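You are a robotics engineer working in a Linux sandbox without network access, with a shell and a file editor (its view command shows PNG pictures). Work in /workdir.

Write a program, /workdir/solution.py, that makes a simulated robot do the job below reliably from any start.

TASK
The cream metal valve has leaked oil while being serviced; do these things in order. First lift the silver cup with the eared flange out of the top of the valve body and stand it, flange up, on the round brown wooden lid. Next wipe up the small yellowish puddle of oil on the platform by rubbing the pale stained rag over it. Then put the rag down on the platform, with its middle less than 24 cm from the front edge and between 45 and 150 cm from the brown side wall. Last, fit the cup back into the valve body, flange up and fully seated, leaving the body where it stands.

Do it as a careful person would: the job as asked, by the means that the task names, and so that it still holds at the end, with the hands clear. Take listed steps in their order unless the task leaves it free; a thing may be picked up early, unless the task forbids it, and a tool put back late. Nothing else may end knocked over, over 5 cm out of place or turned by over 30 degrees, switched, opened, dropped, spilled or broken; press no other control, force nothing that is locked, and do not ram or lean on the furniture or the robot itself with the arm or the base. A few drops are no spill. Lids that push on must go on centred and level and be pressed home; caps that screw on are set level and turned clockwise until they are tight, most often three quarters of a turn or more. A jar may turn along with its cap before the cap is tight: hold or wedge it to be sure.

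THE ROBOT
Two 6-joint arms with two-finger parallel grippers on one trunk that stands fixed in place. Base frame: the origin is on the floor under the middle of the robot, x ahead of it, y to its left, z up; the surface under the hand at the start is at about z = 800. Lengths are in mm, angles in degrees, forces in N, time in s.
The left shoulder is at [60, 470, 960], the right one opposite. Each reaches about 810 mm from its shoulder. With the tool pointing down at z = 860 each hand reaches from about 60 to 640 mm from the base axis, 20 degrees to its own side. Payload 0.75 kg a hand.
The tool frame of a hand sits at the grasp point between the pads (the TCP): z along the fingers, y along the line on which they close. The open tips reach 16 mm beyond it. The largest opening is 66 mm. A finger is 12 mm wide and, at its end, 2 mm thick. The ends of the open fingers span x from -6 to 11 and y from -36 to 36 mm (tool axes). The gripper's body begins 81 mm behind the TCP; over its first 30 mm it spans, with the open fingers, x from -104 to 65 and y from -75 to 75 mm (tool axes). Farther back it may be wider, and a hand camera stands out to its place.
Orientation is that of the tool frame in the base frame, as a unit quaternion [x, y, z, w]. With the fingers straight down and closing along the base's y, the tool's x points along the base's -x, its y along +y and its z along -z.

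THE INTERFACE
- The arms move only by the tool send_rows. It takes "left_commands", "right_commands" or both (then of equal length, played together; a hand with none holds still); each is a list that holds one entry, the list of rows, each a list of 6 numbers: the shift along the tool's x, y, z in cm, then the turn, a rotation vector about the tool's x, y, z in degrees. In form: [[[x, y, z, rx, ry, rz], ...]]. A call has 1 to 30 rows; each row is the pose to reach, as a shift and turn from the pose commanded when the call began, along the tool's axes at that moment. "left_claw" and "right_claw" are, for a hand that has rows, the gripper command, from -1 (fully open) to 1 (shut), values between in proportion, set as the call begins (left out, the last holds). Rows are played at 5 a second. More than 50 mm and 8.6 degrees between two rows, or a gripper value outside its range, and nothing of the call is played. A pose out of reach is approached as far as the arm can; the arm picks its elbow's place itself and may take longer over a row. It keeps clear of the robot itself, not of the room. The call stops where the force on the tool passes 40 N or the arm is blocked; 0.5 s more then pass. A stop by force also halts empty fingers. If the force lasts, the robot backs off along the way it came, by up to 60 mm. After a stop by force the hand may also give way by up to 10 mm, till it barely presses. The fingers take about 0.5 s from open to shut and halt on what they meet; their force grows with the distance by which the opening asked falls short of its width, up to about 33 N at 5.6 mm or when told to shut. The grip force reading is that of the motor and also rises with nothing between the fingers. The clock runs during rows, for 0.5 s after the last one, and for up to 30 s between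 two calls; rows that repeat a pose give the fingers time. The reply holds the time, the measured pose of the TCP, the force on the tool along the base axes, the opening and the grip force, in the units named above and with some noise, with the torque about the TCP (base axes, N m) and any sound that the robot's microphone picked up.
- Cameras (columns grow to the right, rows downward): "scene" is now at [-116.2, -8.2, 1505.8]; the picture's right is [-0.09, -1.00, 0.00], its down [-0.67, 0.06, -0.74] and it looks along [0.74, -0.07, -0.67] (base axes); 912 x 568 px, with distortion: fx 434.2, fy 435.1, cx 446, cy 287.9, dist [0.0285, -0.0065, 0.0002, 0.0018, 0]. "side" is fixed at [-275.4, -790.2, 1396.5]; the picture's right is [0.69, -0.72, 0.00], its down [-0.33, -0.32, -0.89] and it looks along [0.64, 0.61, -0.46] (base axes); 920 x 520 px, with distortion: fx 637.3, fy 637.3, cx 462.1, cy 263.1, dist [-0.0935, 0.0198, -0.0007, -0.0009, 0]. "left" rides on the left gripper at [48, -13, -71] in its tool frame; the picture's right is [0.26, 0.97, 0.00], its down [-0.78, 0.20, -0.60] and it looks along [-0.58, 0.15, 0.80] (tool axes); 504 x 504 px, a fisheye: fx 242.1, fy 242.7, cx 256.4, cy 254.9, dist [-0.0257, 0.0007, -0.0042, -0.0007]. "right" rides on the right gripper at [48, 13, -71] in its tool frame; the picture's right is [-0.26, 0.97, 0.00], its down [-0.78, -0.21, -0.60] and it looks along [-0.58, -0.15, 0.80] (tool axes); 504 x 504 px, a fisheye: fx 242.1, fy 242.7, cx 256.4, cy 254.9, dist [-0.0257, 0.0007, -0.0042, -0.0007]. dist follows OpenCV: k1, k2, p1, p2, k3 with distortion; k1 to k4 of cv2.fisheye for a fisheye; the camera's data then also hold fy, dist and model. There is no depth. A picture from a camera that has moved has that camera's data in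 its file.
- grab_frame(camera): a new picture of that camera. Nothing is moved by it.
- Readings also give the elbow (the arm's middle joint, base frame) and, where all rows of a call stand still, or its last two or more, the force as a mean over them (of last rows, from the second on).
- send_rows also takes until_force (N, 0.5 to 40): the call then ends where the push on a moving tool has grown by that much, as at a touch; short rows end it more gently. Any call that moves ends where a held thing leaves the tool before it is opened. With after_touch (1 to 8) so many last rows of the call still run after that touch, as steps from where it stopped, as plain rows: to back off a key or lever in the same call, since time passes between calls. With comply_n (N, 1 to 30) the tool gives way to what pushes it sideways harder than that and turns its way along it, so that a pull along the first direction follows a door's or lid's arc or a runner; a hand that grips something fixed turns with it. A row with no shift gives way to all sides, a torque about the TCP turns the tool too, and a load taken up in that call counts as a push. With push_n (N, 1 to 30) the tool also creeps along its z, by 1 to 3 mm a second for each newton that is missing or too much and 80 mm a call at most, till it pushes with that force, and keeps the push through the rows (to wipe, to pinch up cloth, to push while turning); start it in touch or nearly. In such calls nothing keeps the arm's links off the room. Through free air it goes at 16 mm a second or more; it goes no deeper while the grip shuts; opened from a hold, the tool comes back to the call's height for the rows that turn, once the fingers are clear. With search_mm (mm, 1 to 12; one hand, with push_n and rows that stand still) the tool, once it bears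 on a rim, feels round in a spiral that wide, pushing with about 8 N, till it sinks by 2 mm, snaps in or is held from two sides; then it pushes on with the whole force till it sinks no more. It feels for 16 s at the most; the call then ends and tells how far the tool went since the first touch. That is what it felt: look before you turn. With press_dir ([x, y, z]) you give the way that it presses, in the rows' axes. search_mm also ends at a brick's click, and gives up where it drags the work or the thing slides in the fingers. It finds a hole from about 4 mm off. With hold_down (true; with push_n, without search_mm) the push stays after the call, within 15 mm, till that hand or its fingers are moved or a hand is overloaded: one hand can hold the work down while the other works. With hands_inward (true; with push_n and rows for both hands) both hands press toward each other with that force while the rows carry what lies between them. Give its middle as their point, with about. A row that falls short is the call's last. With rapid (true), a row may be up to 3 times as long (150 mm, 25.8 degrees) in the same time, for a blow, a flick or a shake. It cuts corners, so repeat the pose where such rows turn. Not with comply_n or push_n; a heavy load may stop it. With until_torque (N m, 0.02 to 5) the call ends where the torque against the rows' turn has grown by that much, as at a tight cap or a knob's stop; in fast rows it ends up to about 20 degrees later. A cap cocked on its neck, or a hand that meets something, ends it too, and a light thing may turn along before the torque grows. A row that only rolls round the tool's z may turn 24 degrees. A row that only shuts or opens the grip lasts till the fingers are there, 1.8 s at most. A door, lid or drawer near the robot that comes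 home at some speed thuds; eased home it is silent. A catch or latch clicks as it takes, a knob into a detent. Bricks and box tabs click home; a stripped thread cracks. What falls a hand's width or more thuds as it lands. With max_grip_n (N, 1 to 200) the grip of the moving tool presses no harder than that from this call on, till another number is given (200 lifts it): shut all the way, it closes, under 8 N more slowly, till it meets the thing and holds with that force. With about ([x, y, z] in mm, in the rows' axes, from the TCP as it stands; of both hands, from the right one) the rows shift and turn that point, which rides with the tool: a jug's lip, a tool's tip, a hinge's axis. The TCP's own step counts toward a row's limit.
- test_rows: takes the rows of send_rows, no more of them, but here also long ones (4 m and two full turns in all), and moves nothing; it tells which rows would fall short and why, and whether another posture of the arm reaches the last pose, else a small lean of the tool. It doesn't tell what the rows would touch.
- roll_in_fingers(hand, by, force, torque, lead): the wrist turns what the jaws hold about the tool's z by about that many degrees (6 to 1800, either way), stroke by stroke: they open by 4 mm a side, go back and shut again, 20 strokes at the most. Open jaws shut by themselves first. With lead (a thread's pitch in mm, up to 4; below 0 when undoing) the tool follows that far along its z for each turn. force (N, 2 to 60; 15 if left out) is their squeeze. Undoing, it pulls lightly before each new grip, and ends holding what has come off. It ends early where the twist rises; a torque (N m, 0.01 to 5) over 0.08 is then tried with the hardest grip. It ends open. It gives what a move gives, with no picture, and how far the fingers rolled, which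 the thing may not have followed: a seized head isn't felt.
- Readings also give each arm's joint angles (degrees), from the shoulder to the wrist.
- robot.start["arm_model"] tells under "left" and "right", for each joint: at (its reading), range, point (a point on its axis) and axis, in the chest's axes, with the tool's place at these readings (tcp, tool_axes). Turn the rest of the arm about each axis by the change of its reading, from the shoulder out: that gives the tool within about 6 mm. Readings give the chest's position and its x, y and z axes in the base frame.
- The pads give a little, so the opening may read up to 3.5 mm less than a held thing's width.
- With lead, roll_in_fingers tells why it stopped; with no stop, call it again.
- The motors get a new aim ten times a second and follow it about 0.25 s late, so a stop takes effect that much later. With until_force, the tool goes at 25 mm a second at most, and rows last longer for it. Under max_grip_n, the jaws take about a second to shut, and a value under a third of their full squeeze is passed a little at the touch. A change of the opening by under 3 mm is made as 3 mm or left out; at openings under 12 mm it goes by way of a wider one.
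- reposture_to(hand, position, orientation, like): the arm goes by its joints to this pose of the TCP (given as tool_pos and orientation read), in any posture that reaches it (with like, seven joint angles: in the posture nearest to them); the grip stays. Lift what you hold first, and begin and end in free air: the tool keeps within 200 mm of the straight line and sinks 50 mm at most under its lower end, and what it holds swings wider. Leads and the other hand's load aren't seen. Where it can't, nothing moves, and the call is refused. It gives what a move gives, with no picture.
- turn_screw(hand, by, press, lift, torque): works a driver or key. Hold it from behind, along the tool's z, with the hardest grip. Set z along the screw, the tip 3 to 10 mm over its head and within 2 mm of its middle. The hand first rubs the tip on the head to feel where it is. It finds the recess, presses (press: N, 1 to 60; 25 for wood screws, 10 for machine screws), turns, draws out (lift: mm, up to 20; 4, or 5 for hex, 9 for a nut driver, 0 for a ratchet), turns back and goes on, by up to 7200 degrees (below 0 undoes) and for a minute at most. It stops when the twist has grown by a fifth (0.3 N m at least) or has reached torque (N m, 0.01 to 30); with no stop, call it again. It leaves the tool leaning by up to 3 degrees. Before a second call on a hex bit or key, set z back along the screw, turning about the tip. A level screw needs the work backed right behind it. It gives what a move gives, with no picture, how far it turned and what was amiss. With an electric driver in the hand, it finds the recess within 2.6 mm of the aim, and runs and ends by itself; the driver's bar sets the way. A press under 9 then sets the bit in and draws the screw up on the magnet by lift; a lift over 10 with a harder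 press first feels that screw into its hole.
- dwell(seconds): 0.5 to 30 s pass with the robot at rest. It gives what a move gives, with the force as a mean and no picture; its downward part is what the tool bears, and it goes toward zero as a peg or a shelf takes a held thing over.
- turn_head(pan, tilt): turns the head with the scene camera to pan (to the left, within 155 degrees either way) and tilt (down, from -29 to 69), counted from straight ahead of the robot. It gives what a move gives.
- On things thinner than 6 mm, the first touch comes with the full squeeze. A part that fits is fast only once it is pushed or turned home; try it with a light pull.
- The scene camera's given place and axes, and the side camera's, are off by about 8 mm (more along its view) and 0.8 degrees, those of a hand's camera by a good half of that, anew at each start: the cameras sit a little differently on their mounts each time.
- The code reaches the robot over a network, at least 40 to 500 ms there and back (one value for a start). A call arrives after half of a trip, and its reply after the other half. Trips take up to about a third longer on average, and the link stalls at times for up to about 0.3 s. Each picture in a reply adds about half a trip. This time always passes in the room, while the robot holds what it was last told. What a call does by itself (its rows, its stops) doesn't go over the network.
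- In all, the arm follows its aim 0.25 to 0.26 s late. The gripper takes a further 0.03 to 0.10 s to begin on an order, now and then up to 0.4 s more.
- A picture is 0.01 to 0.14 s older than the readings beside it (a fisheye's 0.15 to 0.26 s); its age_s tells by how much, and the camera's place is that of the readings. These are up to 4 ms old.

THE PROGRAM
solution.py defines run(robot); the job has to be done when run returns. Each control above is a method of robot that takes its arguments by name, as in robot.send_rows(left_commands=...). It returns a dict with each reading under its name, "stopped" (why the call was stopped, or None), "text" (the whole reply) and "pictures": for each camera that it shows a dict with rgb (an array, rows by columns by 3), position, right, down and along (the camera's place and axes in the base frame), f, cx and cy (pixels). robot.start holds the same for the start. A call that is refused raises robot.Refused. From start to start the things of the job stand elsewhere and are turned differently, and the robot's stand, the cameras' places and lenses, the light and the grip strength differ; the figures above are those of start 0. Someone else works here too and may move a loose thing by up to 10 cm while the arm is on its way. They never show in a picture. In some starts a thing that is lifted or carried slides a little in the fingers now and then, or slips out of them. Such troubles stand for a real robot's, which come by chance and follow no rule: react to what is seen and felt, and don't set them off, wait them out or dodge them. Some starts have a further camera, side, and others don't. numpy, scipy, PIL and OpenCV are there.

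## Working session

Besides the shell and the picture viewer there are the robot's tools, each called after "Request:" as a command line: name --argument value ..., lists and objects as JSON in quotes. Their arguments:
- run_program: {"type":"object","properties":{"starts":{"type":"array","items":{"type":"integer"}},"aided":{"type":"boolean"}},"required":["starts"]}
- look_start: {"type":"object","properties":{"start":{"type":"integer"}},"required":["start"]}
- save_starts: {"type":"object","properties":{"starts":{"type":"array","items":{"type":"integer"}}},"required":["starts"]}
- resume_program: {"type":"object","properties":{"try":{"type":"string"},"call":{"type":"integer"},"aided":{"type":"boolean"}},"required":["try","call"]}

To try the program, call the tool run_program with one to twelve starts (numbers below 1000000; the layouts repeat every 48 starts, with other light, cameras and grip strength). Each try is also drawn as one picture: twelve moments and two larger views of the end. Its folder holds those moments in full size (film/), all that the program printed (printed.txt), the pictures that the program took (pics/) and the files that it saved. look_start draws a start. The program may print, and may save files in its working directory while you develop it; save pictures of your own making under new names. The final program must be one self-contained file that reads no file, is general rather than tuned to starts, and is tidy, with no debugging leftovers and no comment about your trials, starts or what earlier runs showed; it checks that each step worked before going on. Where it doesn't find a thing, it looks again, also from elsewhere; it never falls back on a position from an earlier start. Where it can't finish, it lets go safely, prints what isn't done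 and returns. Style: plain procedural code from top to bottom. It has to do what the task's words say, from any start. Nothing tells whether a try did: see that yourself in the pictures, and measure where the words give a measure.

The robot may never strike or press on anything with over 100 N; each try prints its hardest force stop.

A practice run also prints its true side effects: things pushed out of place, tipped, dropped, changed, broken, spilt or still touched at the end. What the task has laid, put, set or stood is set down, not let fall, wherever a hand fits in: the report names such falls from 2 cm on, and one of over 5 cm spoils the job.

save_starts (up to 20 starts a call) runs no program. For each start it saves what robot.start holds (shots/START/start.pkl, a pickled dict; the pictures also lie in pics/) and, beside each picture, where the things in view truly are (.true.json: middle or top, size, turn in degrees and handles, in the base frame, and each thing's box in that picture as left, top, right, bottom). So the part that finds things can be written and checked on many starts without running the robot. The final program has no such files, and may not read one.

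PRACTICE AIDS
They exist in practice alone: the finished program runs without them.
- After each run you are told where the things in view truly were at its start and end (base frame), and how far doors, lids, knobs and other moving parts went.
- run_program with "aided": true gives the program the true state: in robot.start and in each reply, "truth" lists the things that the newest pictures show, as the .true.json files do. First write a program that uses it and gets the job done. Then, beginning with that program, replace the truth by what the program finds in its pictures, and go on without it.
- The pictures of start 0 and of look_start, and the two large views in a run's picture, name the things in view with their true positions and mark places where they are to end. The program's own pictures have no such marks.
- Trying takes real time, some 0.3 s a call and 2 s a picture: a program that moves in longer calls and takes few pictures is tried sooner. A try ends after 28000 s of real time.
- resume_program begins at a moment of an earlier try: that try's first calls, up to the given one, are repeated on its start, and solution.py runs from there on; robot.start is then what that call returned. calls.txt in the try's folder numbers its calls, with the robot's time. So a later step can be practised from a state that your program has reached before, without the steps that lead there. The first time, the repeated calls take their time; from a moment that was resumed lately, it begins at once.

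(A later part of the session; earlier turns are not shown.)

```bash
cd /workdir; for d in runs/015*; do echo $d $(cat $d/printed.txt); grep -E "camera|bias|pick|GONE|STOP|body|lid|seat" $d/log.txt | cut -c1-200; done
```

```text
runs/015_start19 Stopped: the cup can't be made out from close by Not done: fitting the cup back.
  1 t 13 camera left 0.91 [ 2.   4.5  1.4 -0.6  0.5  0.1]
  3 t 24 camera right 0.93 [ 1.  -2.  -0.5 -0.   0.2 -0.1]
 12 t102 bias 8 miss 0.7 {'left': array([-0.4,  0. ,  0. ,  1.6,  0.4,  0.1]), 'right': array([ 0.5,  0.6, -0.6, -1.5,  1.6, -3.8])} [441.1 -60.7 932.2] drift [-4.8  5.1  0.  -0.1 -0.1 -1.3]
 17 t126 lid [280. 262. 838.] [290. 268. 838.]
 17 t126 pick [ 90.    1.   -0.  -32.   18.5  32.8   0. ] (array([ 53.4,  37.8,  61.3,   3.7,  55.8, -95.5]), 32.19922464435686)
 23 t194   on lid? [416.4 -35.6 932.3] None
 23 t194 pick [ 52.    1.  -10.  -32.   13.   32.8   1. ] (array([  47.5,   27.2,   86.1,   29.1,   32.7, -155.4]), 19.600603376705124)
 28 t233   lid seen [290. 268. 838.] [292. 270. 838.]
 31 t258   on lid? [290.6 266.9 894.4] None
 32 t279   body 0.88 seen 1.00 [435.3 -52.6 884.9] [-1.8  4.  -0.1  0.3  0.3  2.5]
 32 t279 pick [ 90.    1.  -10.  -32.   18.5  32.8   1. ] (array([ 58.9, -19.2, 153. , -49.1,  28.5, -23.9]), 18.538402702377397)
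 37 t328 seated? [309.4 -72.    7.4]
 38 t335   body 0.88 seen 1.00 [435.1 -52.4 884.8] [-0.2  0.2 -0.1  0.3  0.2  0.1]
 38 t335 pick [129.    1.   10.  -32.   13.   32.8  -1. ] (array([ 58.4,  -9.7, 142.6, -48. ,  29.1,   6.1]), 19.1393593608378)
 42 t368   STOPPED stopped in row 2 (left hand): the force on the tool passed its limit at 40 N (the readings are from after the stop); the commanded pose is now the measured one
 43 t376   body 0.91 seen 0.61 [435.  -52.  884.8] [-0.   0.4 -0.1  0.   0.  -0.1]
 47 t435   CUP GONE
runs/015_start2 All done.
  1 t 12 camera left 0.95 [ 0.7 -0.6  0.2 -0.3  0.1  0.4]
  3 t 23 camera right 0.89 [-2.7 -0.9  0.6  0.   0.   0.1]
 12 t100 bias 8 miss 1.5 {'left': array([ 2.5,  0.7, -0.4, -4.3, -0.4,  3.3]), 'right': array([ 0. ,  0.3, -0.4, -1.6,  2.6, -4.9])} [312.5 139.9 932.2] drift [-6.7  3.   0.   0.1  0.2 -0.3]
 17 t122 lid [364. 314. 838.] [372. 320. 838.]
 17 t122 pick [129.    0.    0.  -32.   13.   32.8   0. ] (array([ 36.4,  22.6,  86.3,  24.2,  82.3, -34.8]), 43.67516480075835)
 22 t153   lid seen [372. 320. 838.] [374. 324. 838.]
 25 t171   on lid? [373.6 320.3 890.7] None
 26 t184   body 0.85 seen 1.00 [320.3 140.5 884.7] [ 2.1  0.7 -0.3 -0.   0.   0.3]
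 26 t184 pick [129.    1.    0.  -32.   13.   32.8  -0. ] (array([  5.8,  21.1, 100.8,  24.7,  81. , 134.2]), 40.80578149598142)
 31 t219   body 0.87 seen 0.64 [318.8 141.3 884.3] [-1.5  0.8 -0.3  0.1 -0.   0.2]
 33 t237   seat held [ 1.1 -0.7  0.7]
 34 t243 seated? [ 0.5 -0.6  0.8]
runs/015_start27 All done.
  1 t 12 camera left 0.85 [ 3.6 -1.8  2.7 -0.3  0.5  0.7]
  3 t 23 camera right 0.96 [-0.6  0.1 -1.2 -0.4  0.1  0.1]
 12 t102 bias 8 miss 2.0 {'left': array([ 0.1, -0.3,  0.8,  0.6, -2.6, -6.8]), 'right': array([-0.3, -0.5,  0.9,  0.2, -2. ,  1.9])} [421.6 -63.5 932.1] drift [ 5.9 17.5 -0.1  0.1 -0.5 -0.1]
 17 t126 lid [408. 270. 838.] [410. 270. 838.]
 17 t126 pick [ 52.    1.   10.  -32.   13.   32.8  -1. ] (array([ 65.1,  40.8,  57.3, -22.7,  58.1, -16.2]), 29.168199330283585)
 22 t165   lid seen [410. 270. 838.] [406. 272. 838.]
 25 t189   on lid? [410.4 270.1 891.3] [406. 270. 838.]
 26 t205   body 0.83 seen 1.00 [415.8 -68.1 884.6] [-2.6 -0.1 -0.2 -0.   0.3  0. ]
 26 t205 pick [ 52.    1.   10.  -32.   13.   32.8  -1. ] (array([ 50.1,   7.5, 121.9, -44.5,  45.4,  20.8]), 35.39358833072578)
 31 t239   body 0.82 seen 0.72 [416.  -67.3 884.4] [ 0.2  0.8 -0.2  0.1  0.  -0.1]
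 33 t255   seat held [ 0.5 -0.   0.8]
 34 t261 seated? [ 0.9 -0.   0.4]
runs/015_start8 All done.
  1 t  8 camera left 0.90 [ 4.1 -0.6 -0.8 -0.  -0.1 -0. ]
  3 t 21 camera right 0.95 [ 1.   0.4  2.5 -0.2  0.2  0.5]
 12 t104 bias 8 miss 1.4 {'left': array([-1.5, -0.1, -0.3,  3. ,  1.7, -1.9]), 'right': array([ 0.8, -0.2,  0.7, -1.3, -1. ,  0.1])} [ 421.5 -137.   932.1] drift [-3.8  6.5 -0.   0.2  0.  -0.4]
 17 t130 lid [398. 238. 838.] [398. 240. 838.]
 17 t130 pick [-104.     0.    20.   -32.    13.5   32.8   -2. ] (array([ 64. ,  43.8,  57.3, -16.2,  40.2, 134. ]), 26.19648829049737)
 22 t189   lid seen [398. 240. 838.] [400. 242. 838.]
 25 t210   on lid? [399.6 238.6 897.8] None
 26 t228   body 0.82 seen 1.00 [ 427.1 -134.9  884.5] [-0.1  1.4 -0.5  0.3  0.1 -0.2]
 26 t228 pick [-104.     0.    20.   -32.    13.5   32.8   -2. ] (array([ 20.5,  -0.7, 133.9,  55.9,  30.7,  28.5]), 20.701698123273502)
 31 t275   body 0.87 seen 0.17 [ 429.  -136.4  884.6] [ 1.9 -1.5  0.  -0.  -0.  -0.1]
 32 t287   lid seen [398. 240. 838.] None
 33 t298 lid [396. 236. 838.] None
 34 t305   lid seen [396. 236. 838.] [402. 240. 838.]
 37 t325 seated? [371.4 -34.5   6.6]
 38 t337   body 0.84 seen 1.00 [ 427.6 -135.2  884.2] [ 0.5 -0.3 -0.3  0.3  0.  -0.2]
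 38 t337 pick [-104.     0.    10.   -32.    13.5   32.8   -1. ] (array([ 17.8,  30.8,  83.4,  25.1,  88.3, -29.8]), 37.74202969769226)
 43 t387   body 0.80 seen 0.28 [ 427.9 -136.3  884.2] [ 0.3 -1.1  0.1 -0.1 -0.  -1.1]
 44 t409   lid seen [396. 236. 838.] [398. 240. 838.]
 47 t431 seated? [371.4 -36.5   7.4]
 48 t447   body 0.84 seen 1.00 [ 427.7 -135.1  883.9] [ 0.1  0.1 -0.3  0.2  0.   0. ]
 48 t447 pick [-90.    0.   20.  -32.   13.5  32.8  -2. ] (array([  56.7,   11.2,  117.9,  -48.6,   49.3, -137.7]), 37.29630494357201)
 53 t516   body 0.90 seen 0.19 [ 428.9 -135.9  883.9] [ 1.2 -0.8  0.  -0.  -0.  -1.1]
 54 t540   lid seen [396. 236. 838.] None
 55 t556 lid [396. 236. 838.] None
 56 t563   lid seen [396. 236. 838.] [404. 240. 838.]
 59 t585 seated? [370.2 -34.1   6.3]
 60 t596   body 0.85 seen 1.00 [ 427.9 -135.4  883.7] [ 0.2 -0.3 -0.2  0.1 -0.  -0.1]
 60 t596 pick [-104.     0.    10.   -32.    13.5   32.8   -1. ] (array([ 20.2,  35.1,  75.8,  21.4,  94.4, -36.8]), 31.627947787707456)
 65 t652   body 0.81 seen 0.36 [ 428.1 -136.1  883.8] [ 0.3 -0.7  0.1 -0.2 -0.  -0.8]
 67 t673   seat held [5.3 7.9 1.4]
 68 t681   body 0.85 seen 0.47 [ 428.4 -136.2  883.9] [ 0.2 -0.2  0.1 -0.2 -0.   0.5]
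 70 t700   seat held [4.3 8.1 1.3]
 71 t708   body 0.84 seen 0.36 [ 428.4 -136.   884. ] [ 0.   0.3  0.1 -0.2 -0.  -0.1]
 73 t725   seat held [3.9 8.  1. ]
 74 t734   body 0.85 seen 0.39 [ 428.4 -136.2  884.1] [-0.  -0.2  0.1 -0.2 -0.  -0.2]
 76 t754   seat held [5.1 7.4 2.6]
 77 t763   body 0.81 seen 0.36 [ 427.8 -135.2  884.1] [-0.5  1.   0.1 -0.2 -0.  -0.5]
 79 t784   seat held [3.8 7.6 1.1]
 80 t792   body 0.84 seen 0.44 [ 427.5 -135.2  884.2] [-0.3  0.   0.1 -0.2 -0.   0.1]
 82 t812   seat held [2.6 7.8 0.8]
 83 t837   lid seen [396. 236. 838.] [398. 240. 838.]
 86 t859 seated? [371.8 -35.6   7.3]
 87 t875   body 0.84 seen 1.00 [ 427.1 -134.6  883.9] [-0.4  0.7 -0.3  0.2  0.   0.8]
 87 t875 pick [-90.    0.   20.  -32.   13.5  32.8  -2. ] (array([  56.6,   10.7,  118.8,  -49.3,   48.3, -138.2]), 36.848171035988884)
 92 t942   body 0.89 seen 0.19 [ 428.5 -135.4  883.9] [ 1.5 -0.8  0.  -0.1 -0.  -0.7]
 93 t966   lid seen [396. 236. 838.] None
 94 t982 lid [398. 236. 838.] None
 95 t989   lid seen [398. 236. 838.] [402. 240. 838.]
 98 t1016 seated? [371.1 -33.6   6.5]
 99 t1027   body 0.85 seen 1.00 [ 427.4 -134.7  883.7] [ 0.3 -0.2 -0.2  0.1 -0.   0. ]
 99 t1027 pick [-104.     0.    10.   -32.    13.5   32.8   -1. ] (array([ 19.7,  34.9,  76.2,  21.8,  94.1, -36.1]), 31.908956633190485)
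103 t1062   STOPPED stopped in row 2 (left hand): the force on the tool passed its limit at 40 N (the readings are from after the stop); the commanded pose is now the measured one
104 t1080   body 0.83 seen 0.39 [ 427.8 -135.2  883.8] [ 0.5 -0.5  0.1 -0.2 -0.  -0.7]
107 t1112   seat held [4.  7.6 1.6]
108 t1120   body 0.85 seen 0.33 [ 427.5 -135.1  883.9] [-0.3  0.2  0.1 -0.2 -0.  -0.6]
110 t1141   seat held [3.6 8.  1.5]
111 t1150   body 0.86 seen 0.44 [ 427.2 -135.1  884. ] [-0.3 -0.   0.1 -0.2 -0.   0.5]
113 t1171   seat held [6.  7.8 1.5]
114 t1180   body 0.86 seen 0.44 [ 427.2 -135.4  884. ] [ 0.  -0.2  0.  -0.2 -0.   0.3]
117 t1207   seat held [1.9 0.2 0.3]
118 t1213 seated? [1.1 0.4 0.6]
```

```bash
cd /workdir/dev; wc -l p*.py dbg.py; cat p1_head.py p2_arm.py
```

```text
  102 p1_head.py
  131 p2_arm.py
  232 p3_cam.py
   80 p4_things.py
  141 p5_find.py
  115 p6_look.py
  240 p7_cup.py
  136 p8_rag.py
   52 p9_job.py
   28 dbg.py
 1257 total
"""Service the valve: cup onto the lid, wipe up the oil, lay the rag down, cup back into the body.

Lengths are in mm and angles in degrees. A pose is a 4 x 4 matrix in the base frame.
"""
import cv2
import numpy as np
from scipy import ndimage, optimize
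from scipy.spatial.transform import Rotation

HANDS = ("left", "right")
UP = np.array([0.0, 0.0, 1.0])

# The arms: the readings that are real joints, how far each joint's command has to lead it
# before it moves, and how far the command lies off it under the arm's own weight.
JOINTS = [0, 1, 3, 4, 5, 6]
JOINT_PLAY = np.array([0.15, 1.05, 0.36, 0.12, 0.2, 0.18])
JOINT_SAG = np.array([0.0, -1.2, -0.4, 0.0, 0.3, 0.0])
JOINT_RESERVE = np.array([0.0, 0.0, 20.0, 0.0, 115.0, 0.0])
MAX_OPENING, CUP_OPENING = 66.0, 28.0
TRAVEL_Z = 1010.0
PARKING = {"left": (300.0, 440.0, 1090.0), "right": (300.0, -480.0, 1100.0)}
TIP = np.array([3.0, 0.0, 16.0])  # the middle of the fingertips in the tool frame

# The room.
PLATFORM_Z = 800.0
WORK_AREA = (240, 720, -620, 560)  # x from, x to, y from, y to
CELL = 2.0  # the grid of pictures that are laid flat

# The things. The cup's frame is in the middle of its flange's top, with the two legs toward -y.
# The body's frame is in the mouth of its socket, with the threaded stub toward -y.
FLANGE_HALF = [(7.0, 48.5), (11.9, 45.3), (16.4, 40.3), (23.0, 36.0), (29.5, 31.0), (34.6, 25.5), (49.8, 24.0),
               (63.8, 4.2), (63.6, -0.3), (50.4, -17.8), (51.4, -54.0), (37.2, -55.0), (34.4, -23.8), (29.0, -29.2),
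               (22.5, -34.4), (15.5, -38.0), (8.0, -40.3), (0.0, -41.1)]
CUP_HEIGHT, SEAT_DEPTH = 56.0, 8.5
CUP_GRIPS = [(90, 18.5), (52, 13.0), (129, 13.0), (-90, 13.5), (-104, 13.5), (-76, 13.5)]  # bearing, depth of the tips
BODY_HEIGHT, BODY_LEAN = 85.0, 7.0
LID_RADIUS, LID_HEIGHT = 65.0, 38.0


class Trouble(Exception):
    """A step can't be finished."""


# ---------------------------------------------------------------- poses

def make_pose(position=(0, 0, 0), rotation=np.eye(3)):
    pose = np.eye(4)
    pose[:3, :3] = rotation
    pose[:3, 3] = position
    return pose


def turn(vector):
    return Rotation.from_rotvec(np.asarray(vector, float), degrees=True).as_matrix()


def turn_vector(rotation):
    return Rotation.from_matrix(rotation).as_rotvec(degrees=True)


def apply(pose, points):
    return np.asarray(points, float) @ pose[:3, :3].T + pose[:3, 3]


def shifted(pose, shift):
    return make_pose(pose[:3, 3] + shift, pose[:3, :3])


def nudged(pose, step):
    """The pose after a shift and a turn about its own origin, both along the base axes."""
    return make_pose(pose[:3, 3] + step[:3], turn(step[3:]) @ pose[:3, :3])


def difference(start, goal):
    """The step that nudges start into goal."""
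    return np.r_[goal[:3, 3] - start[:3, 3], turn_vector(goal[:3, :3] @ start[:3, :3].T)]


def length(vector):
    return np.linalg.norm(vector, axis=-1)


def unit(vector):
    return vector / np.maximum(length(vector), 1e-9)[..., None]


def wrap(angle):
    return (angle + 180.0) % 360.0 - 180.0


def angle_between(a, b):
    return np.degrees(np.arccos(np.clip(np.dot(a, b), -1.0, 1.0)))


def yaw_of(pose):
    return np.degrees(np.arctan2(pose[1, 0], pose[0, 0]))


def pointing_down(position, yaw=0.0):
    return make_pose(position, turn([0, 0, yaw]) @ turn([0, 180, 0]))


# ---------------------------------------------------------------- the arms

def new_bot(robot):
    """Everything that is known about the robot."""
    return {"robot": robot, "read": robot.start, "arms": robot.start["arm_model"],
            "chest": np.array(robot.start["chest position"], float), "drift": np.zeros(3),
            "bias": {hand: np.zeros(6) for hand in HANDS},
            "slack": {hand: np.zeros(6) for hand in HANDS},
            "mount": {hand: np.eye(4) for hand in HANDS}}


def forward(bot, hand, angles):
    """The tool's pose at these joint angles, and its change per degree of each joint."""
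    model = bot["arms"][hand]
    link = make_pose(bot["chest"])
    axes, points = [], []
    for joint, angle in zip(JOINTS, angles):
        axis, point = unit(np.array(model["axis"][joint])), np.array(model["point"][joint])
        axes.append(link[:3, :3] @ axis)
        points.append(apply(link, point))
        rotation = turn(axis * (angle - model["at"][joint]))
        link = link @ make_pose(point - rotation @ point, rotation)
    pose = link @ make_pose(model["tcp"], turn(turn_vector(np.array(model["tool_axes"]).T)))
    axes = np.array(axes)
    return pose, np.vstack([np.radians(np.cross(axes, pose[:3, 3] - points)).T, axes.T])


def solve_joints(bot, hand, goal, angles):
    """The joint angles near the given ones that bring the tool to goal, or as near as they can."""
    scale = np.array([1, 1, 1, 4, 4, 4.0])
    for _ in range(40):
        pose, jacobian = forward(bot, hand, angles)
        miss = difference(pose, goal) * scale
        if length(miss) < 0.02:
            break
        jacobian = jacobian * scale[:, None]
        step = np.linalg.solve(jacobian.T @ jacobian + 0.01 * np.eye(6), jacobian.T @ miss)
        angles = angles + step * min(1.0, 15.0 / np.abs(step).max())
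    return angles


def read_pose(bot, hand):
    read = bot["read"]
    return make_pose(read[hand + "_tool_pos"], Rotation.from_quat(read[hand + "_orientation"]).as_matrix())


def joint_angles(bot, hand):
    """The true joint angles: the readings, sharpened by the finer reading of the tool, and the joints' bias."""
    angles = np.array(bot["read"][hand + "_joint angles"], float)[JOINTS]
    return solve_joints(bot, hand, read_pose(bot, hand), angles) + bot["bias"][hand]


def tool_pose(bot, hand):
    return forward(bot, hand, joint_angles(bot, hand))[0]


def follow(bot, hand, path, rest=1, **options):
    """Play a list of joint angles, leading each joint by its play in the way that it has to go."""
    start = joint_angles(bot, hand)
    lead = bot["slack"][hand]
    offset = JOINT_SAG - bot["bias"][hand]
    back = np.linalg.inv(forward(bot, hand, start + offset + lead)[0])
    track = np.vstack([start, path])
    rows = []
    for index in range(1, len(track)):
        ahead = track[min(index + 2, len(track) - 1)] - track[index - 1]
        urge = np.clip((np.abs(ahead) - 0.05) / 0.35, 0.0, 1.0)
        lead = lead + urge * (np.sign(ahead) * JOINT_PLAY - lead)
        row = back @ forward(bot, hand, track[index] + offset + lead)[0]
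        rows.append([float(value) for value in np.r_[row[:3, 3] / 10.0, turn_vector(row[:3, :3])]])
    bot["read"] = bot["robot"].send_rows(**{hand + "_commands": [rows + rows[-1:] * rest]}, **options)
    reached = joint_angles(bot, hand)
    moved = np.clip((np.abs(reached - start) - 0.08) / 0.15, 0.0, 1.0)
    way = np.sign(np.where(np.abs(reached - start) > 1.0, lead, reached - start))
    stuck = np.clip(lead + track[-1] - reached, -JOINT_PLAY, JOINT_PLAY)
    bot["slack"][hand] = stuck + moved * (way * JOINT_PLAY - stuck)
    return bot["read"]["stopped"]


def posture(bot, hand, goal):
    """The joint angles for goal with the elbow up, and by how many degrees they stay within their ranges."""
    model = bot["arms"][hand]
    way = goal[:3, 3] - 200.0 * goal[:3, 2] - shoulder(bot, hand)
    waist = np.degrees(np.arctan2(way[1], way[0])) * model["axis"][0][2]
    angles = np.array([waist, 20.0, 80.0, 0.0, 80.0, 0.0])
    angles[5] = wrap(yaw_of(goal) - yaw_of(forward(bot, hand, angles)[0]))
    angles = wrap(solve_joints(bot, hand, goal, angles))
    low, high = np.array(model["range"], float)[JOINTS].T
    miss = length(difference(forward(bot, hand, angles)[0], goal))
    return angles, -miss if miss > 1.0 else float(np.min([angles - low - JOINT_RESERVE, high - angles]))


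def shoulder(bot, hand):
    return bot["chest"] + bot["arms"][hand]["point"][1]


def move(bot, hand, goal, speed=150.0, rest=1, **options):
    """Go to goal in a straight line with a soft start and end. Returns why it was stopped, or None."""
    start, first = tool_pose(bot, hand), joint_angles(bot, hand)
    swing, shift = posture(bot, hand, goal)[0] - first, goal[:3, 3] - start[:3, 3]
    count = int(np.ceil(max(2.0, 5.0 * length(shift) / speed, (abs(swing[0]) + length(swing[3:])) / 4.5)))
    shares = np.arange(1, count + 1) / count
    path = []
    for share in shares - 0.5 * np.sin(2 * np.pi * shares) / (2 * np.pi):
        angles = first + swing * share
        pose = make_pose(start[:3, 3] + shift * share, forward(bot, hand, angles)[0][:3, :3])
        path.append(solve_joints(bot, hand, pose, angles))
    for index in range(0, count, 27):
        stopped = follow(bot, hand, path[index:index + 27], rest if index + 27 >= count else 0, **options)
        if stopped:
            return stopped
    return None


def settle(bot, hand, goal, tolerance=1.0, speed=60.0, tries=5):
    """Go to goal and correct until the readings agree with it."""
    for _ in range(tries):
        miss = difference(tool_pose(bot, hand), goal)
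        if length(miss[:2]) < tolerance and abs(miss[2]) < 1.5 * tolerance and length(miss[3:]) < 0.8 * tolerance:
            break
        move(bot, hand, goal, speed)


def set_opening(bot, hand, opening, rows=3, **options):
    claw = 1.0 - 2.0 * opening / MAX_OPENING
    bot["read"] = bot["robot"].send_rows(
        **{hand + "_commands": [[[0.0] * 6] * rows], hand + "_claw": float(claw)}, **options)
    return bot["read"][hand + "_opening"]
```

```bash
cd /workdir/dev; cat p3_cam.py p4_things.py
```

```text
# ---------------------------------------------------------------- cameras

def project(picture, points):
    """The pixels at which points of the base frame appear."""
    local = (np.asarray(points, float) - picture["pose"][:3, 3]) @ picture["pose"][:3, :3]
    x, y, z = local[..., 0], local[..., 1], local[..., 2]
    k = picture["dist"]
    if picture["model"] == "fisheye":
        radius = np.hypot(x, y) + 1e-9
        angle = np.minimum(np.arctan2(radius, z), 1.5)
        square = angle ** 2
        gain = angle * (1 + square * (k[0] + square * (k[1] + square * (k[2] + square * k[3])))) / radius
        a, b = x * gain, y * gain
    else:
        z = np.maximum(z, 0.45 * np.hypot(x, y) + 1e-6)
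        x, y = x / z, y / z
        square = x * x + y * y
        gain = 1 + square * (k[0] + square * (k[1] + square * k[4]))
        a = x * gain + 2 * k[2] * x * y + k[3] * (square + 2 * x * x)
        b = y * gain + 2 * k[3] * x * y + k[2] * (square + 2 * y * y)
    return np.stack([picture["f"] * a + picture["cx"], picture["fy"] * b + picture["cy"]], axis=-1)


def sample(image, pixels, order=1):
    return ndimage.map_coordinates(image, [pixels[..., 1], pixels[..., 0]], order=order, mode="nearest")


def finger_edges(opening):
    """Points and directions along the fingers' outlines as a hand camera sees them, in the tool frame."""
    points, tangents = [], []
    for side in (-1, 1):
        for start, end, count in (((17.8, 21.8, -30), (9.0, 3.1, 13.7), 20), ((6.0, 0, 16), (0.2, 0, 16), 8),
                                  ((-2.2, 0.3, 13.4), (-25.1, 6.6, -50), 25)):
            line = (np.linspace(start, end, count) + [0, opening / 2, 0]) * [1, side, 1]
            points.append(line)
            tangents.append(np.tile(side * unit(line[-1] - line[0]), (count, 1)))
    return np.vstack(points), np.vstack(tangents)


def open_view(picture, tool, opening):
    """The pixels of a hand camera that show the room rather than the gripper or the lens's black border."""
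    free = np.zeros(picture["grey"].shape, np.uint8)
    cv2.circle(free, (int(picture["cx"]), int(picture["cy"])), int(0.99 * picture["f"]), 1, -1)
    tip = [(8.5, 0, 16), (-1.3, 0, 16), (8.5, 2.2, 16), (-1.3, 2.2, 16)]
    knee = [(18, 4.5, -30), (-18, 4.5, -30), (18, 22, -30), (-18, 22, -30)]
    root = [(27, 5, -42), (27, 28, -42), (-27, 6, -52), (-27, 28, -52), (20, 8, -66), (20, 30, -66)]
    base = [(-24, 8, -80), (-24, 34, -80), (20, 8, -80), (20, 34, -80)]
    for side in (-1, 1):
        for corners in (tip + knee, knee + root, root + base):
            corners = (np.array(corners) + [0, opening / 2, 0]) * [1, side, 1]
            between = np.linspace(corners[:, None], corners[None, :], 5).reshape(-1, 3)
            pixels = np.round(project(picture, apply(tool, between))).astype(np.int32)
            cv2.fillConvexPoly(free, cv2.convexHull(pixels), 0)
    rail = np.r_[np.linspace((-18, -150, -76), (-18, 150, -76), 20), np.linspace((-18, 150, -130), (-18, -150, -130), 20)]
    cv2.fillPoly(free, [np.round(project(picture, apply(tool, rail))).astype(np.int32)], 0)
    return cv2.erode(free, np.ones((5, 5), np.uint8))


def prepare(bot, camera, shot):
    """A picture with its camera's corrected pose, a smoothed grey image and a mask of the usable pixels."""
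    picture = {"fy": shot["f"], "dist": np.zeros(5), "model": "radial", **shot}
    axes = np.column_stack([shot["right"], shot["down"], shot["along"]])
    picture["pose"] = make_pose(shot["position"], turn(turn_vector(axes)))
    picture["grey"] = ndimage.gaussian_filter(np.sqrt(shot["rgb"].mean(axis=2)), 0.7)
    picture["free"] = np.ones(picture["grey"].shape, np.uint8)
    if camera in HANDS:
        tool = picture["tool"] = tool_pose(bot, camera)
        picture["opening"] = bot["read"][camera + "_opening"]
        picture["pose"] = tool @ bot["mount"][camera] @ np.linalg.inv(read_pose(bot, camera)) @ picture["pose"]
        picture["motors"] = joint_angles(bot, camera) - bot["bias"][camera]
        picture["free"] = open_view(picture, tool, picture["opening"])
    else:
        picture["pose"] = shifted(picture["pose"], bot["drift"])
    picture["free"][[0, -1], :] = 0
    picture["free"][:, [0, -1]] = 0
    return picture


def look(bot, camera):
    if camera in HANDS:
        bot["read"] = bot["robot"].dwell(seconds=0.5)
    return prepare(bot, camera, bot["robot"].grab_frame(camera=camera)["pictures"][camera])


# ---------------------------------------------------------------- fitting outlines to pictures

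def outline_in_picture(picture, pose, points, tangents):
    """The pixels of an outline and their normals, which point to the outline's bright side."""
    pixels = project(picture, apply(pose, points))
    along = unit(project(picture, apply(pose, points + 0.1 * tangents)) - pixels)
    return pixels, np.stack([-along[..., 1], along[..., 0]], axis=-1)


def nearest_edges(picture, pixels, normals, reach):
    """For each pixel the offset along its normal to the best edge within reach, and that edge's strength."""
    steps = np.arange(-reach - 1.5, reach + 1.51, 0.5)
    places = pixels[:, None] + normals[:, None] * steps[None, :, None]
    grey = sample(picture["grey"], places)
    rise = (grey[:, 4:] - grey[:, :-4]) * sample(picture["free"], places[:, 2:-2], order=0)
    before, here, after = rise[:, :-2], rise[:, 1:-1], rise[:, 2:]
    steps = steps[3:-3]
    peaks = np.where((here >= before) & (here >= after), np.maximum(here, 0), 0)
    best = np.argmax(np.sqrt(peaks) * (1 - 0.5 * (steps / reach) ** 2), axis=1)
    pick = (np.arange(len(best)), best)
    fine = (after[pick] - before[pick]) / np.maximum(4 * here[pick] - 2 * before[pick] - 2 * after[pick], 1e-6)
    return steps[best] + 0.5 * np.clip(fine, -1, 1), peaks[pick]


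def fit_outline(pictures, edges, pose, spread, reaches=(8, 5, 3, 2), prior=None):
    """Refine a thing's pose so that its edges lie on those of the pictures.

    edges(eye, picture) gives the points and directions of the thing's edges as seen from eye, in its own frame.
    spread tells how far the pose may stray from prior along and about the base axes.
    Returns the pose and the share of the outline in view that lies on an edge.
    """
    prior = pose if prior is None else prior
    stiffness = 1.0 / np.asarray(spread, float) ** 2
    share = 0.0
    for reach in reaches:
        matches = []
        for picture in pictures:
            points, tangents = edges(apply(np.linalg.inv(pose), picture["pose"][:3, 3]), picture)
            pixels, normals = outline_in_picture(picture, pose, points, tangents)
            seen = sample(picture["free"], pixels, order=0) > 0
            offsets, strengths = nearest_edges(picture, pixels[seen], normals[seen], reach)
            targets = pixels[seen] + normals[seen] * offsets[:, None]
            matches.append((picture, points[seen], normals[seen], targets, np.clip(strengths / 0.7 - 0.2, 0, 1)))
        trust = np.concatenate([match[4] for match in matches])
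        if len(trust) < 25:
            return pose, 0.0
        for _ in range(4):
            tried = [pose] + [nudged(pose, 0.01 * axis) for axis in np.eye(6)]
            misses = np.array([np.concatenate([((project(picture, apply(trial, points)) - targets) * normals).sum(axis=1)
                                               for picture, points, normals, targets, _ in matches]) for trial in tried])
            slopes = (misses[1:] - misses[0]) / 0.01
            scale = 0.25 * reach
            weights = trust / (1 + (misses[0] / scale) ** 2) / (2 * scale) ** 2
            step = np.linalg.solve((slopes * weights) @ slopes.T + np.diag(stiffness),
                                   stiffness * difference(pose, prior) - (slopes * weights) @ misses[0])
            pose = nudged(pose, step)
        share = float(np.mean(trust * np.exp(-0.5 * (misses[0] / 0.8) ** 2)))
    return pose, share


def best_fit(picture, edges, poses, spread, tries=6):
    """Rank many poses by how near their outlines come to edges of the right direction, and refine the best."""
    down, across = np.gradient(ndimage.gaussian_filter(picture["grey"], 1.0))
    strength = np.hypot(down, across) + 0.04
    nearness = np.array([ndimage.gaussian_filter(ndimage.maximum_filter(
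        np.maximum((np.cos(angle) * across + np.sin(angle) * down) / strength, 0) ** 6, 5), 1.5)
        for angle in np.arange(16) * np.pi / 8])
    points, tangents = edges(apply(np.linalg.inv(poses[0]), picture["pose"][:3, 3]), picture)
    ends = np.stack([points, points + 0.1 * tangents])[:, ::2]
    pixels, ahead = project(picture, np.einsum("pij,enj->epni", poses[:, :3, :3], ends) + poses[:, None, :3, 3])
    ways = np.round(np.arctan2(ahead[..., 0] - pixels[..., 0], pixels[..., 1] - ahead[..., 1]) * 8 / np.pi).astype(int) % 16
    columns, rows = np.moveaxis(np.clip(np.round(pixels).astype(int), 0, np.array(strength.shape[::-1]) - 1), -1, 0)
    scores = ((nearness[ways, rows, columns] - 0.2) * picture["free"][rows, columns]).sum(axis=1)
    fits = [fit_outline([picture], edges, poses[index], spread, (10, 6, 4, 3, 2, 2), prior=poses[0])
            for index in [0, *np.argsort(-scores)[:tries]]]
    return max(fits, key=lambda fit: fit[1])


def scattered(pose, spread, pivot=None, count=4000):
    """The pose and many others around it, shifted along the base axes and turned about pivot."""
    pivot = pose[:3, 3] if pivot is None else pivot
    steps = np.random.default_rng(0).uniform(-1, 1, (count, 6)) * spread
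    steps[0] = 0.0
    poses = np.tile(pose, (count, 1, 1))
    poses[:, :3, 3] -= pivot
    poses[:, :3] = turn(steps[:, 3:]) @ poses[:, :3]
    poses[:, :3, 3] += pivot + steps[:, :3]
    return poses


def top_view(picture, image, z, box):
    """The picture laid flat on the plane at height z, and its usable cells. Rows run along x and columns along y."""
    x, y = np.meshgrid(np.arange(box[0], box[1], CELL), np.arange(box[2], box[3], CELL), indexing="ij")
    pixels = project(picture, np.stack([x, y, np.full(x.shape, float(z))], axis=-1)).astype(np.float32)
    flat = cv2.remap(image.astype(np.float32), pixels, None, cv2.INTER_LINEAR, borderMode=cv2.BORDER_REPLICATE)
    return flat, cv2.remap(picture["free"], pixels, None, cv2.INTER_NEAREST) > 0


def cell_place(box, cells):
    return np.array([box[0], box[2]]) + np.asarray(cells) * CELL


def search_outline(picture, edges, rotations, z, box, count=5):
    """The likeliest poses, best first, of a thing whose origin is at height z and within box."""
    flat, free = top_view(picture, picture["grey"], z, np.add(box, [-80, 80, -80, 80]))
    slope = np.stack(np.gradient(ndimage.gaussian_filter(flat, 0.7)))
    slope = slope / (np.hypot(*slope) + 0.25) * ndimage.binary_erosion(free)
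    slope = ndimage.gaussian_filter(slope, (0, 0.6, 0.6)).astype(np.float32)
    eye, half = picture["pose"][:3, 3], int(80 / CELL)
    middle = np.array([(box[0] + box[1]) / 2, (box[2] + box[3]) / 2, z])
    found = []
    for rotation in rotations:
        pose = make_pose(middle, rotation)
        points, tangents = edges(apply(np.linalg.inv(pose), eye), picture)
        ends = apply(pose, np.stack([points, points + 0.1 * tangents]))
        ends = eye + (ends - eye) * ((z - eye[2]) / (ends[..., 2] - eye[2]))[..., None]
        bright = np.cross(unit(ends[1] - ends[0]), UP)
        cells = np.clip(np.round((ends[0] - middle)[:, :2] / CELL).astype(int) + half, 0, 2 * half)
        score = 0.0
        for axis in (0, 1):
            kernel = np.zeros((2 * half + 1, 2 * half + 1), np.float32)
            np.add.at(kernel, tuple(cells.T), bright[:, axis] / len(cells))
            score = score + cv2.matchTemplate(slope[axis], kernel, cv2.TM_CCORR)
        best = np.unravel_index(np.argmax(score), score.shape)
        found.append((score[best], make_pose([*cell_place(box, best), z], rotation)))
    found.sort(key=lambda item: -item[0])
    return [pose for _, pose in found[:count]]


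def calibrate_camera(bot, hand, pictures):
    """Find where a hand's camera truly sits from the fingers' outlines. Returns how well they fit."""
    pictures = [{**picture, "pose": np.linalg.inv(picture["tool"]) @ picture["pose"],
                 "free": np.ones_like(picture["free"])} for picture in pictures]
    shifts = np.stack(np.meshgrid(np.arange(-12, 12.1, 1.0), np.arange(-10, 10.1, 1.0), np.arange(-14, 14.1, 2.0)), -1)
    shifts = shifts.reshape(-1, 1, 3)
    scores = 0.0
    for picture in pictures:
        points, tangents = finger_edges(picture["opening"])
        pixels, normals = outline_in_picture(picture, np.eye(4), points[::2] + shifts, tangents[::2])
        rise = sample(picture["grey"], pixels + 2 * normals) - sample(picture["grey"], pixels - 2 * normals)
        scores = scores + np.tanh(rise / 1.5).sum(axis=1)
    fingers, share = fit_outline(pictures, lambda eye, picture: finger_edges(picture["opening"]),
                                 make_pose(shifts[np.argmax(scores), 0]), [5, 5, 6, 0.3, 0.3, 0.3], (5, 3, 2, 2), prior=np.eye(4))
    if share > 0.5:
        bot["mount"][hand] = np.linalg.inv(fingers) @ bot["mount"][hand]
    return share


# ---------------------------------------------------------------- the things' shapes

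def ring(radius, z, count, bright_outside=True, centre=(0.0, 0.0)):
    angles = np.linspace(0, 2 * np.pi, count, endpoint=False)
    around = np.column_stack([np.cos(angles), np.sin(angles), np.zeros(count)])
    return radius * around + [*centre, z], np.cross(UP, around) * (1 if bright_outside else -1)


def polyline(corners, z):
    """Points and directions along a level line whose right side is the bright one."""
    points, tangents = [], []
    corners = np.column_stack([corners, np.full(len(corners), z)])
    for start, end in zip(corners, corners[1:]):
        count = max(1, int(length(end - start) / 3.0))
        points.append(start + np.outer((np.arange(count) + 0.5) / count, end - start))
        tangents.append(np.tile(unit(end - start), (count, 1)))
    return np.vstack(points), np.vstack(tangents)


def joined(parts):
    return tuple(np.vstack(column) for column in zip(*parts))


def flange_outline(z=0.0):
    half = np.array(FLANGE_HALF)
    return polyline(np.vstack([half, half[-2::-1] * [-1, 1], half[:1]]), z)


def through_mouth(eye, points, radius, z):
    """Which points below a round mouth at height z can be seen through it."""
    crossing = points + (eye - points) * ((z - points[:, 2]) / (eye[2] - points[:, 2]))[:, None]
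    return length(crossing[:, :2]) < radius - 1.0


def cup_edges(eye, picture):
    """The flange's outline, the bore's edge and the ring on the cup's floor, as far as they show from eye."""
    points, tangents = flange_outline()
    facing = (unit(eye - points) * np.cross(UP, tangents)).sum(axis=1)
    keep = facing < (0.05 if length(eye) < 400 else 1.0)
    parts = [(points[keep], tangents[keep])]
    for radius, z, count, bright_outside in ((32.0, -7.7, 50, True), (21.25, -28.0, 36, False), (15.5, -28.0, 30, True)):
        points, tangents = ring(radius, z, count, bright_outside)
        keep = through_mouth(eye, points, 35.5, 0.0) & (through_mouth(eye, points, 32.0, -7.7) | (z > -10))
        parts.append((points[keep], tangents[keep]))
    return joined(parts)


def body_edges(eye, picture):
    """The socket, the four holes around it and the tops of the side flanges."""
    holes = [ring(2.0, 0.0, 6, centre=(x, y)) for x in (-23.5, 23.5) for y in (-23.5, 23.5)] if length(eye) < 400 else []
    flanges = [polyline([(-49.0, -25.0), (-49.0, 22.0)], -10.5), polyline([(47.2, 22.0), (47.2, -25.0)], -12.0)]
    return joined([ring(23.0, 0.0, 80), *holes, *flanges])


def without_cup(picture, cup):
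    """The picture with the pixels that the cup hides marked as unusable."""
    free = picture["free"].copy()
    for z in (0.0, -8.0):
        cv2.fillPoly(free, [np.round(project(picture, apply(cup, flange_outline(z)[0]))).astype(np.int32)], 0)
    wall = np.vstack([ring(radius, z, 36)[0] for radius, z in ((36.0, 0.0), (35.0, -48.0), (21.0, -CUP_HEIGHT))])
    cv2.fillConvexPoly(free, cv2.convexHull(np.round(project(picture, apply(cup, wall))).astype(np.int32)), 0)
    return {**picture, "free": cv2.erode(free, np.ones((5, 5), np.uint8))}


def resting_body(yaw):
    """How the body stands: it leans toward its threaded stub."""
    return turn([0, 0, yaw]) @ turn([BODY_LEAN, 0, 0])


def cup_in_body():
    return make_pose([0.0, 0.0, CUP_HEIGHT - SEAT_DEPTH], turn([0, 0, -12.0]))


def grip_on_cup(bearing, depth, lean, flipped):
    """The tool's pose in the cup's frame for a pinch of its wall, one finger in the bore and one under the flange."""
    rotation = turn([-32.0, 0, 0]) @ turn([0, lean, 0]) @ turn([0, 0, 180 * flipped]) @ turn([0, 180, 0])
    tips = np.array([-0.1 * lean, 32.8, -depth])
    return make_pose(rotation=turn([0, 0, bearing - 90.0])) @ make_pose(tips - rotation @ TIP, rotation)
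```

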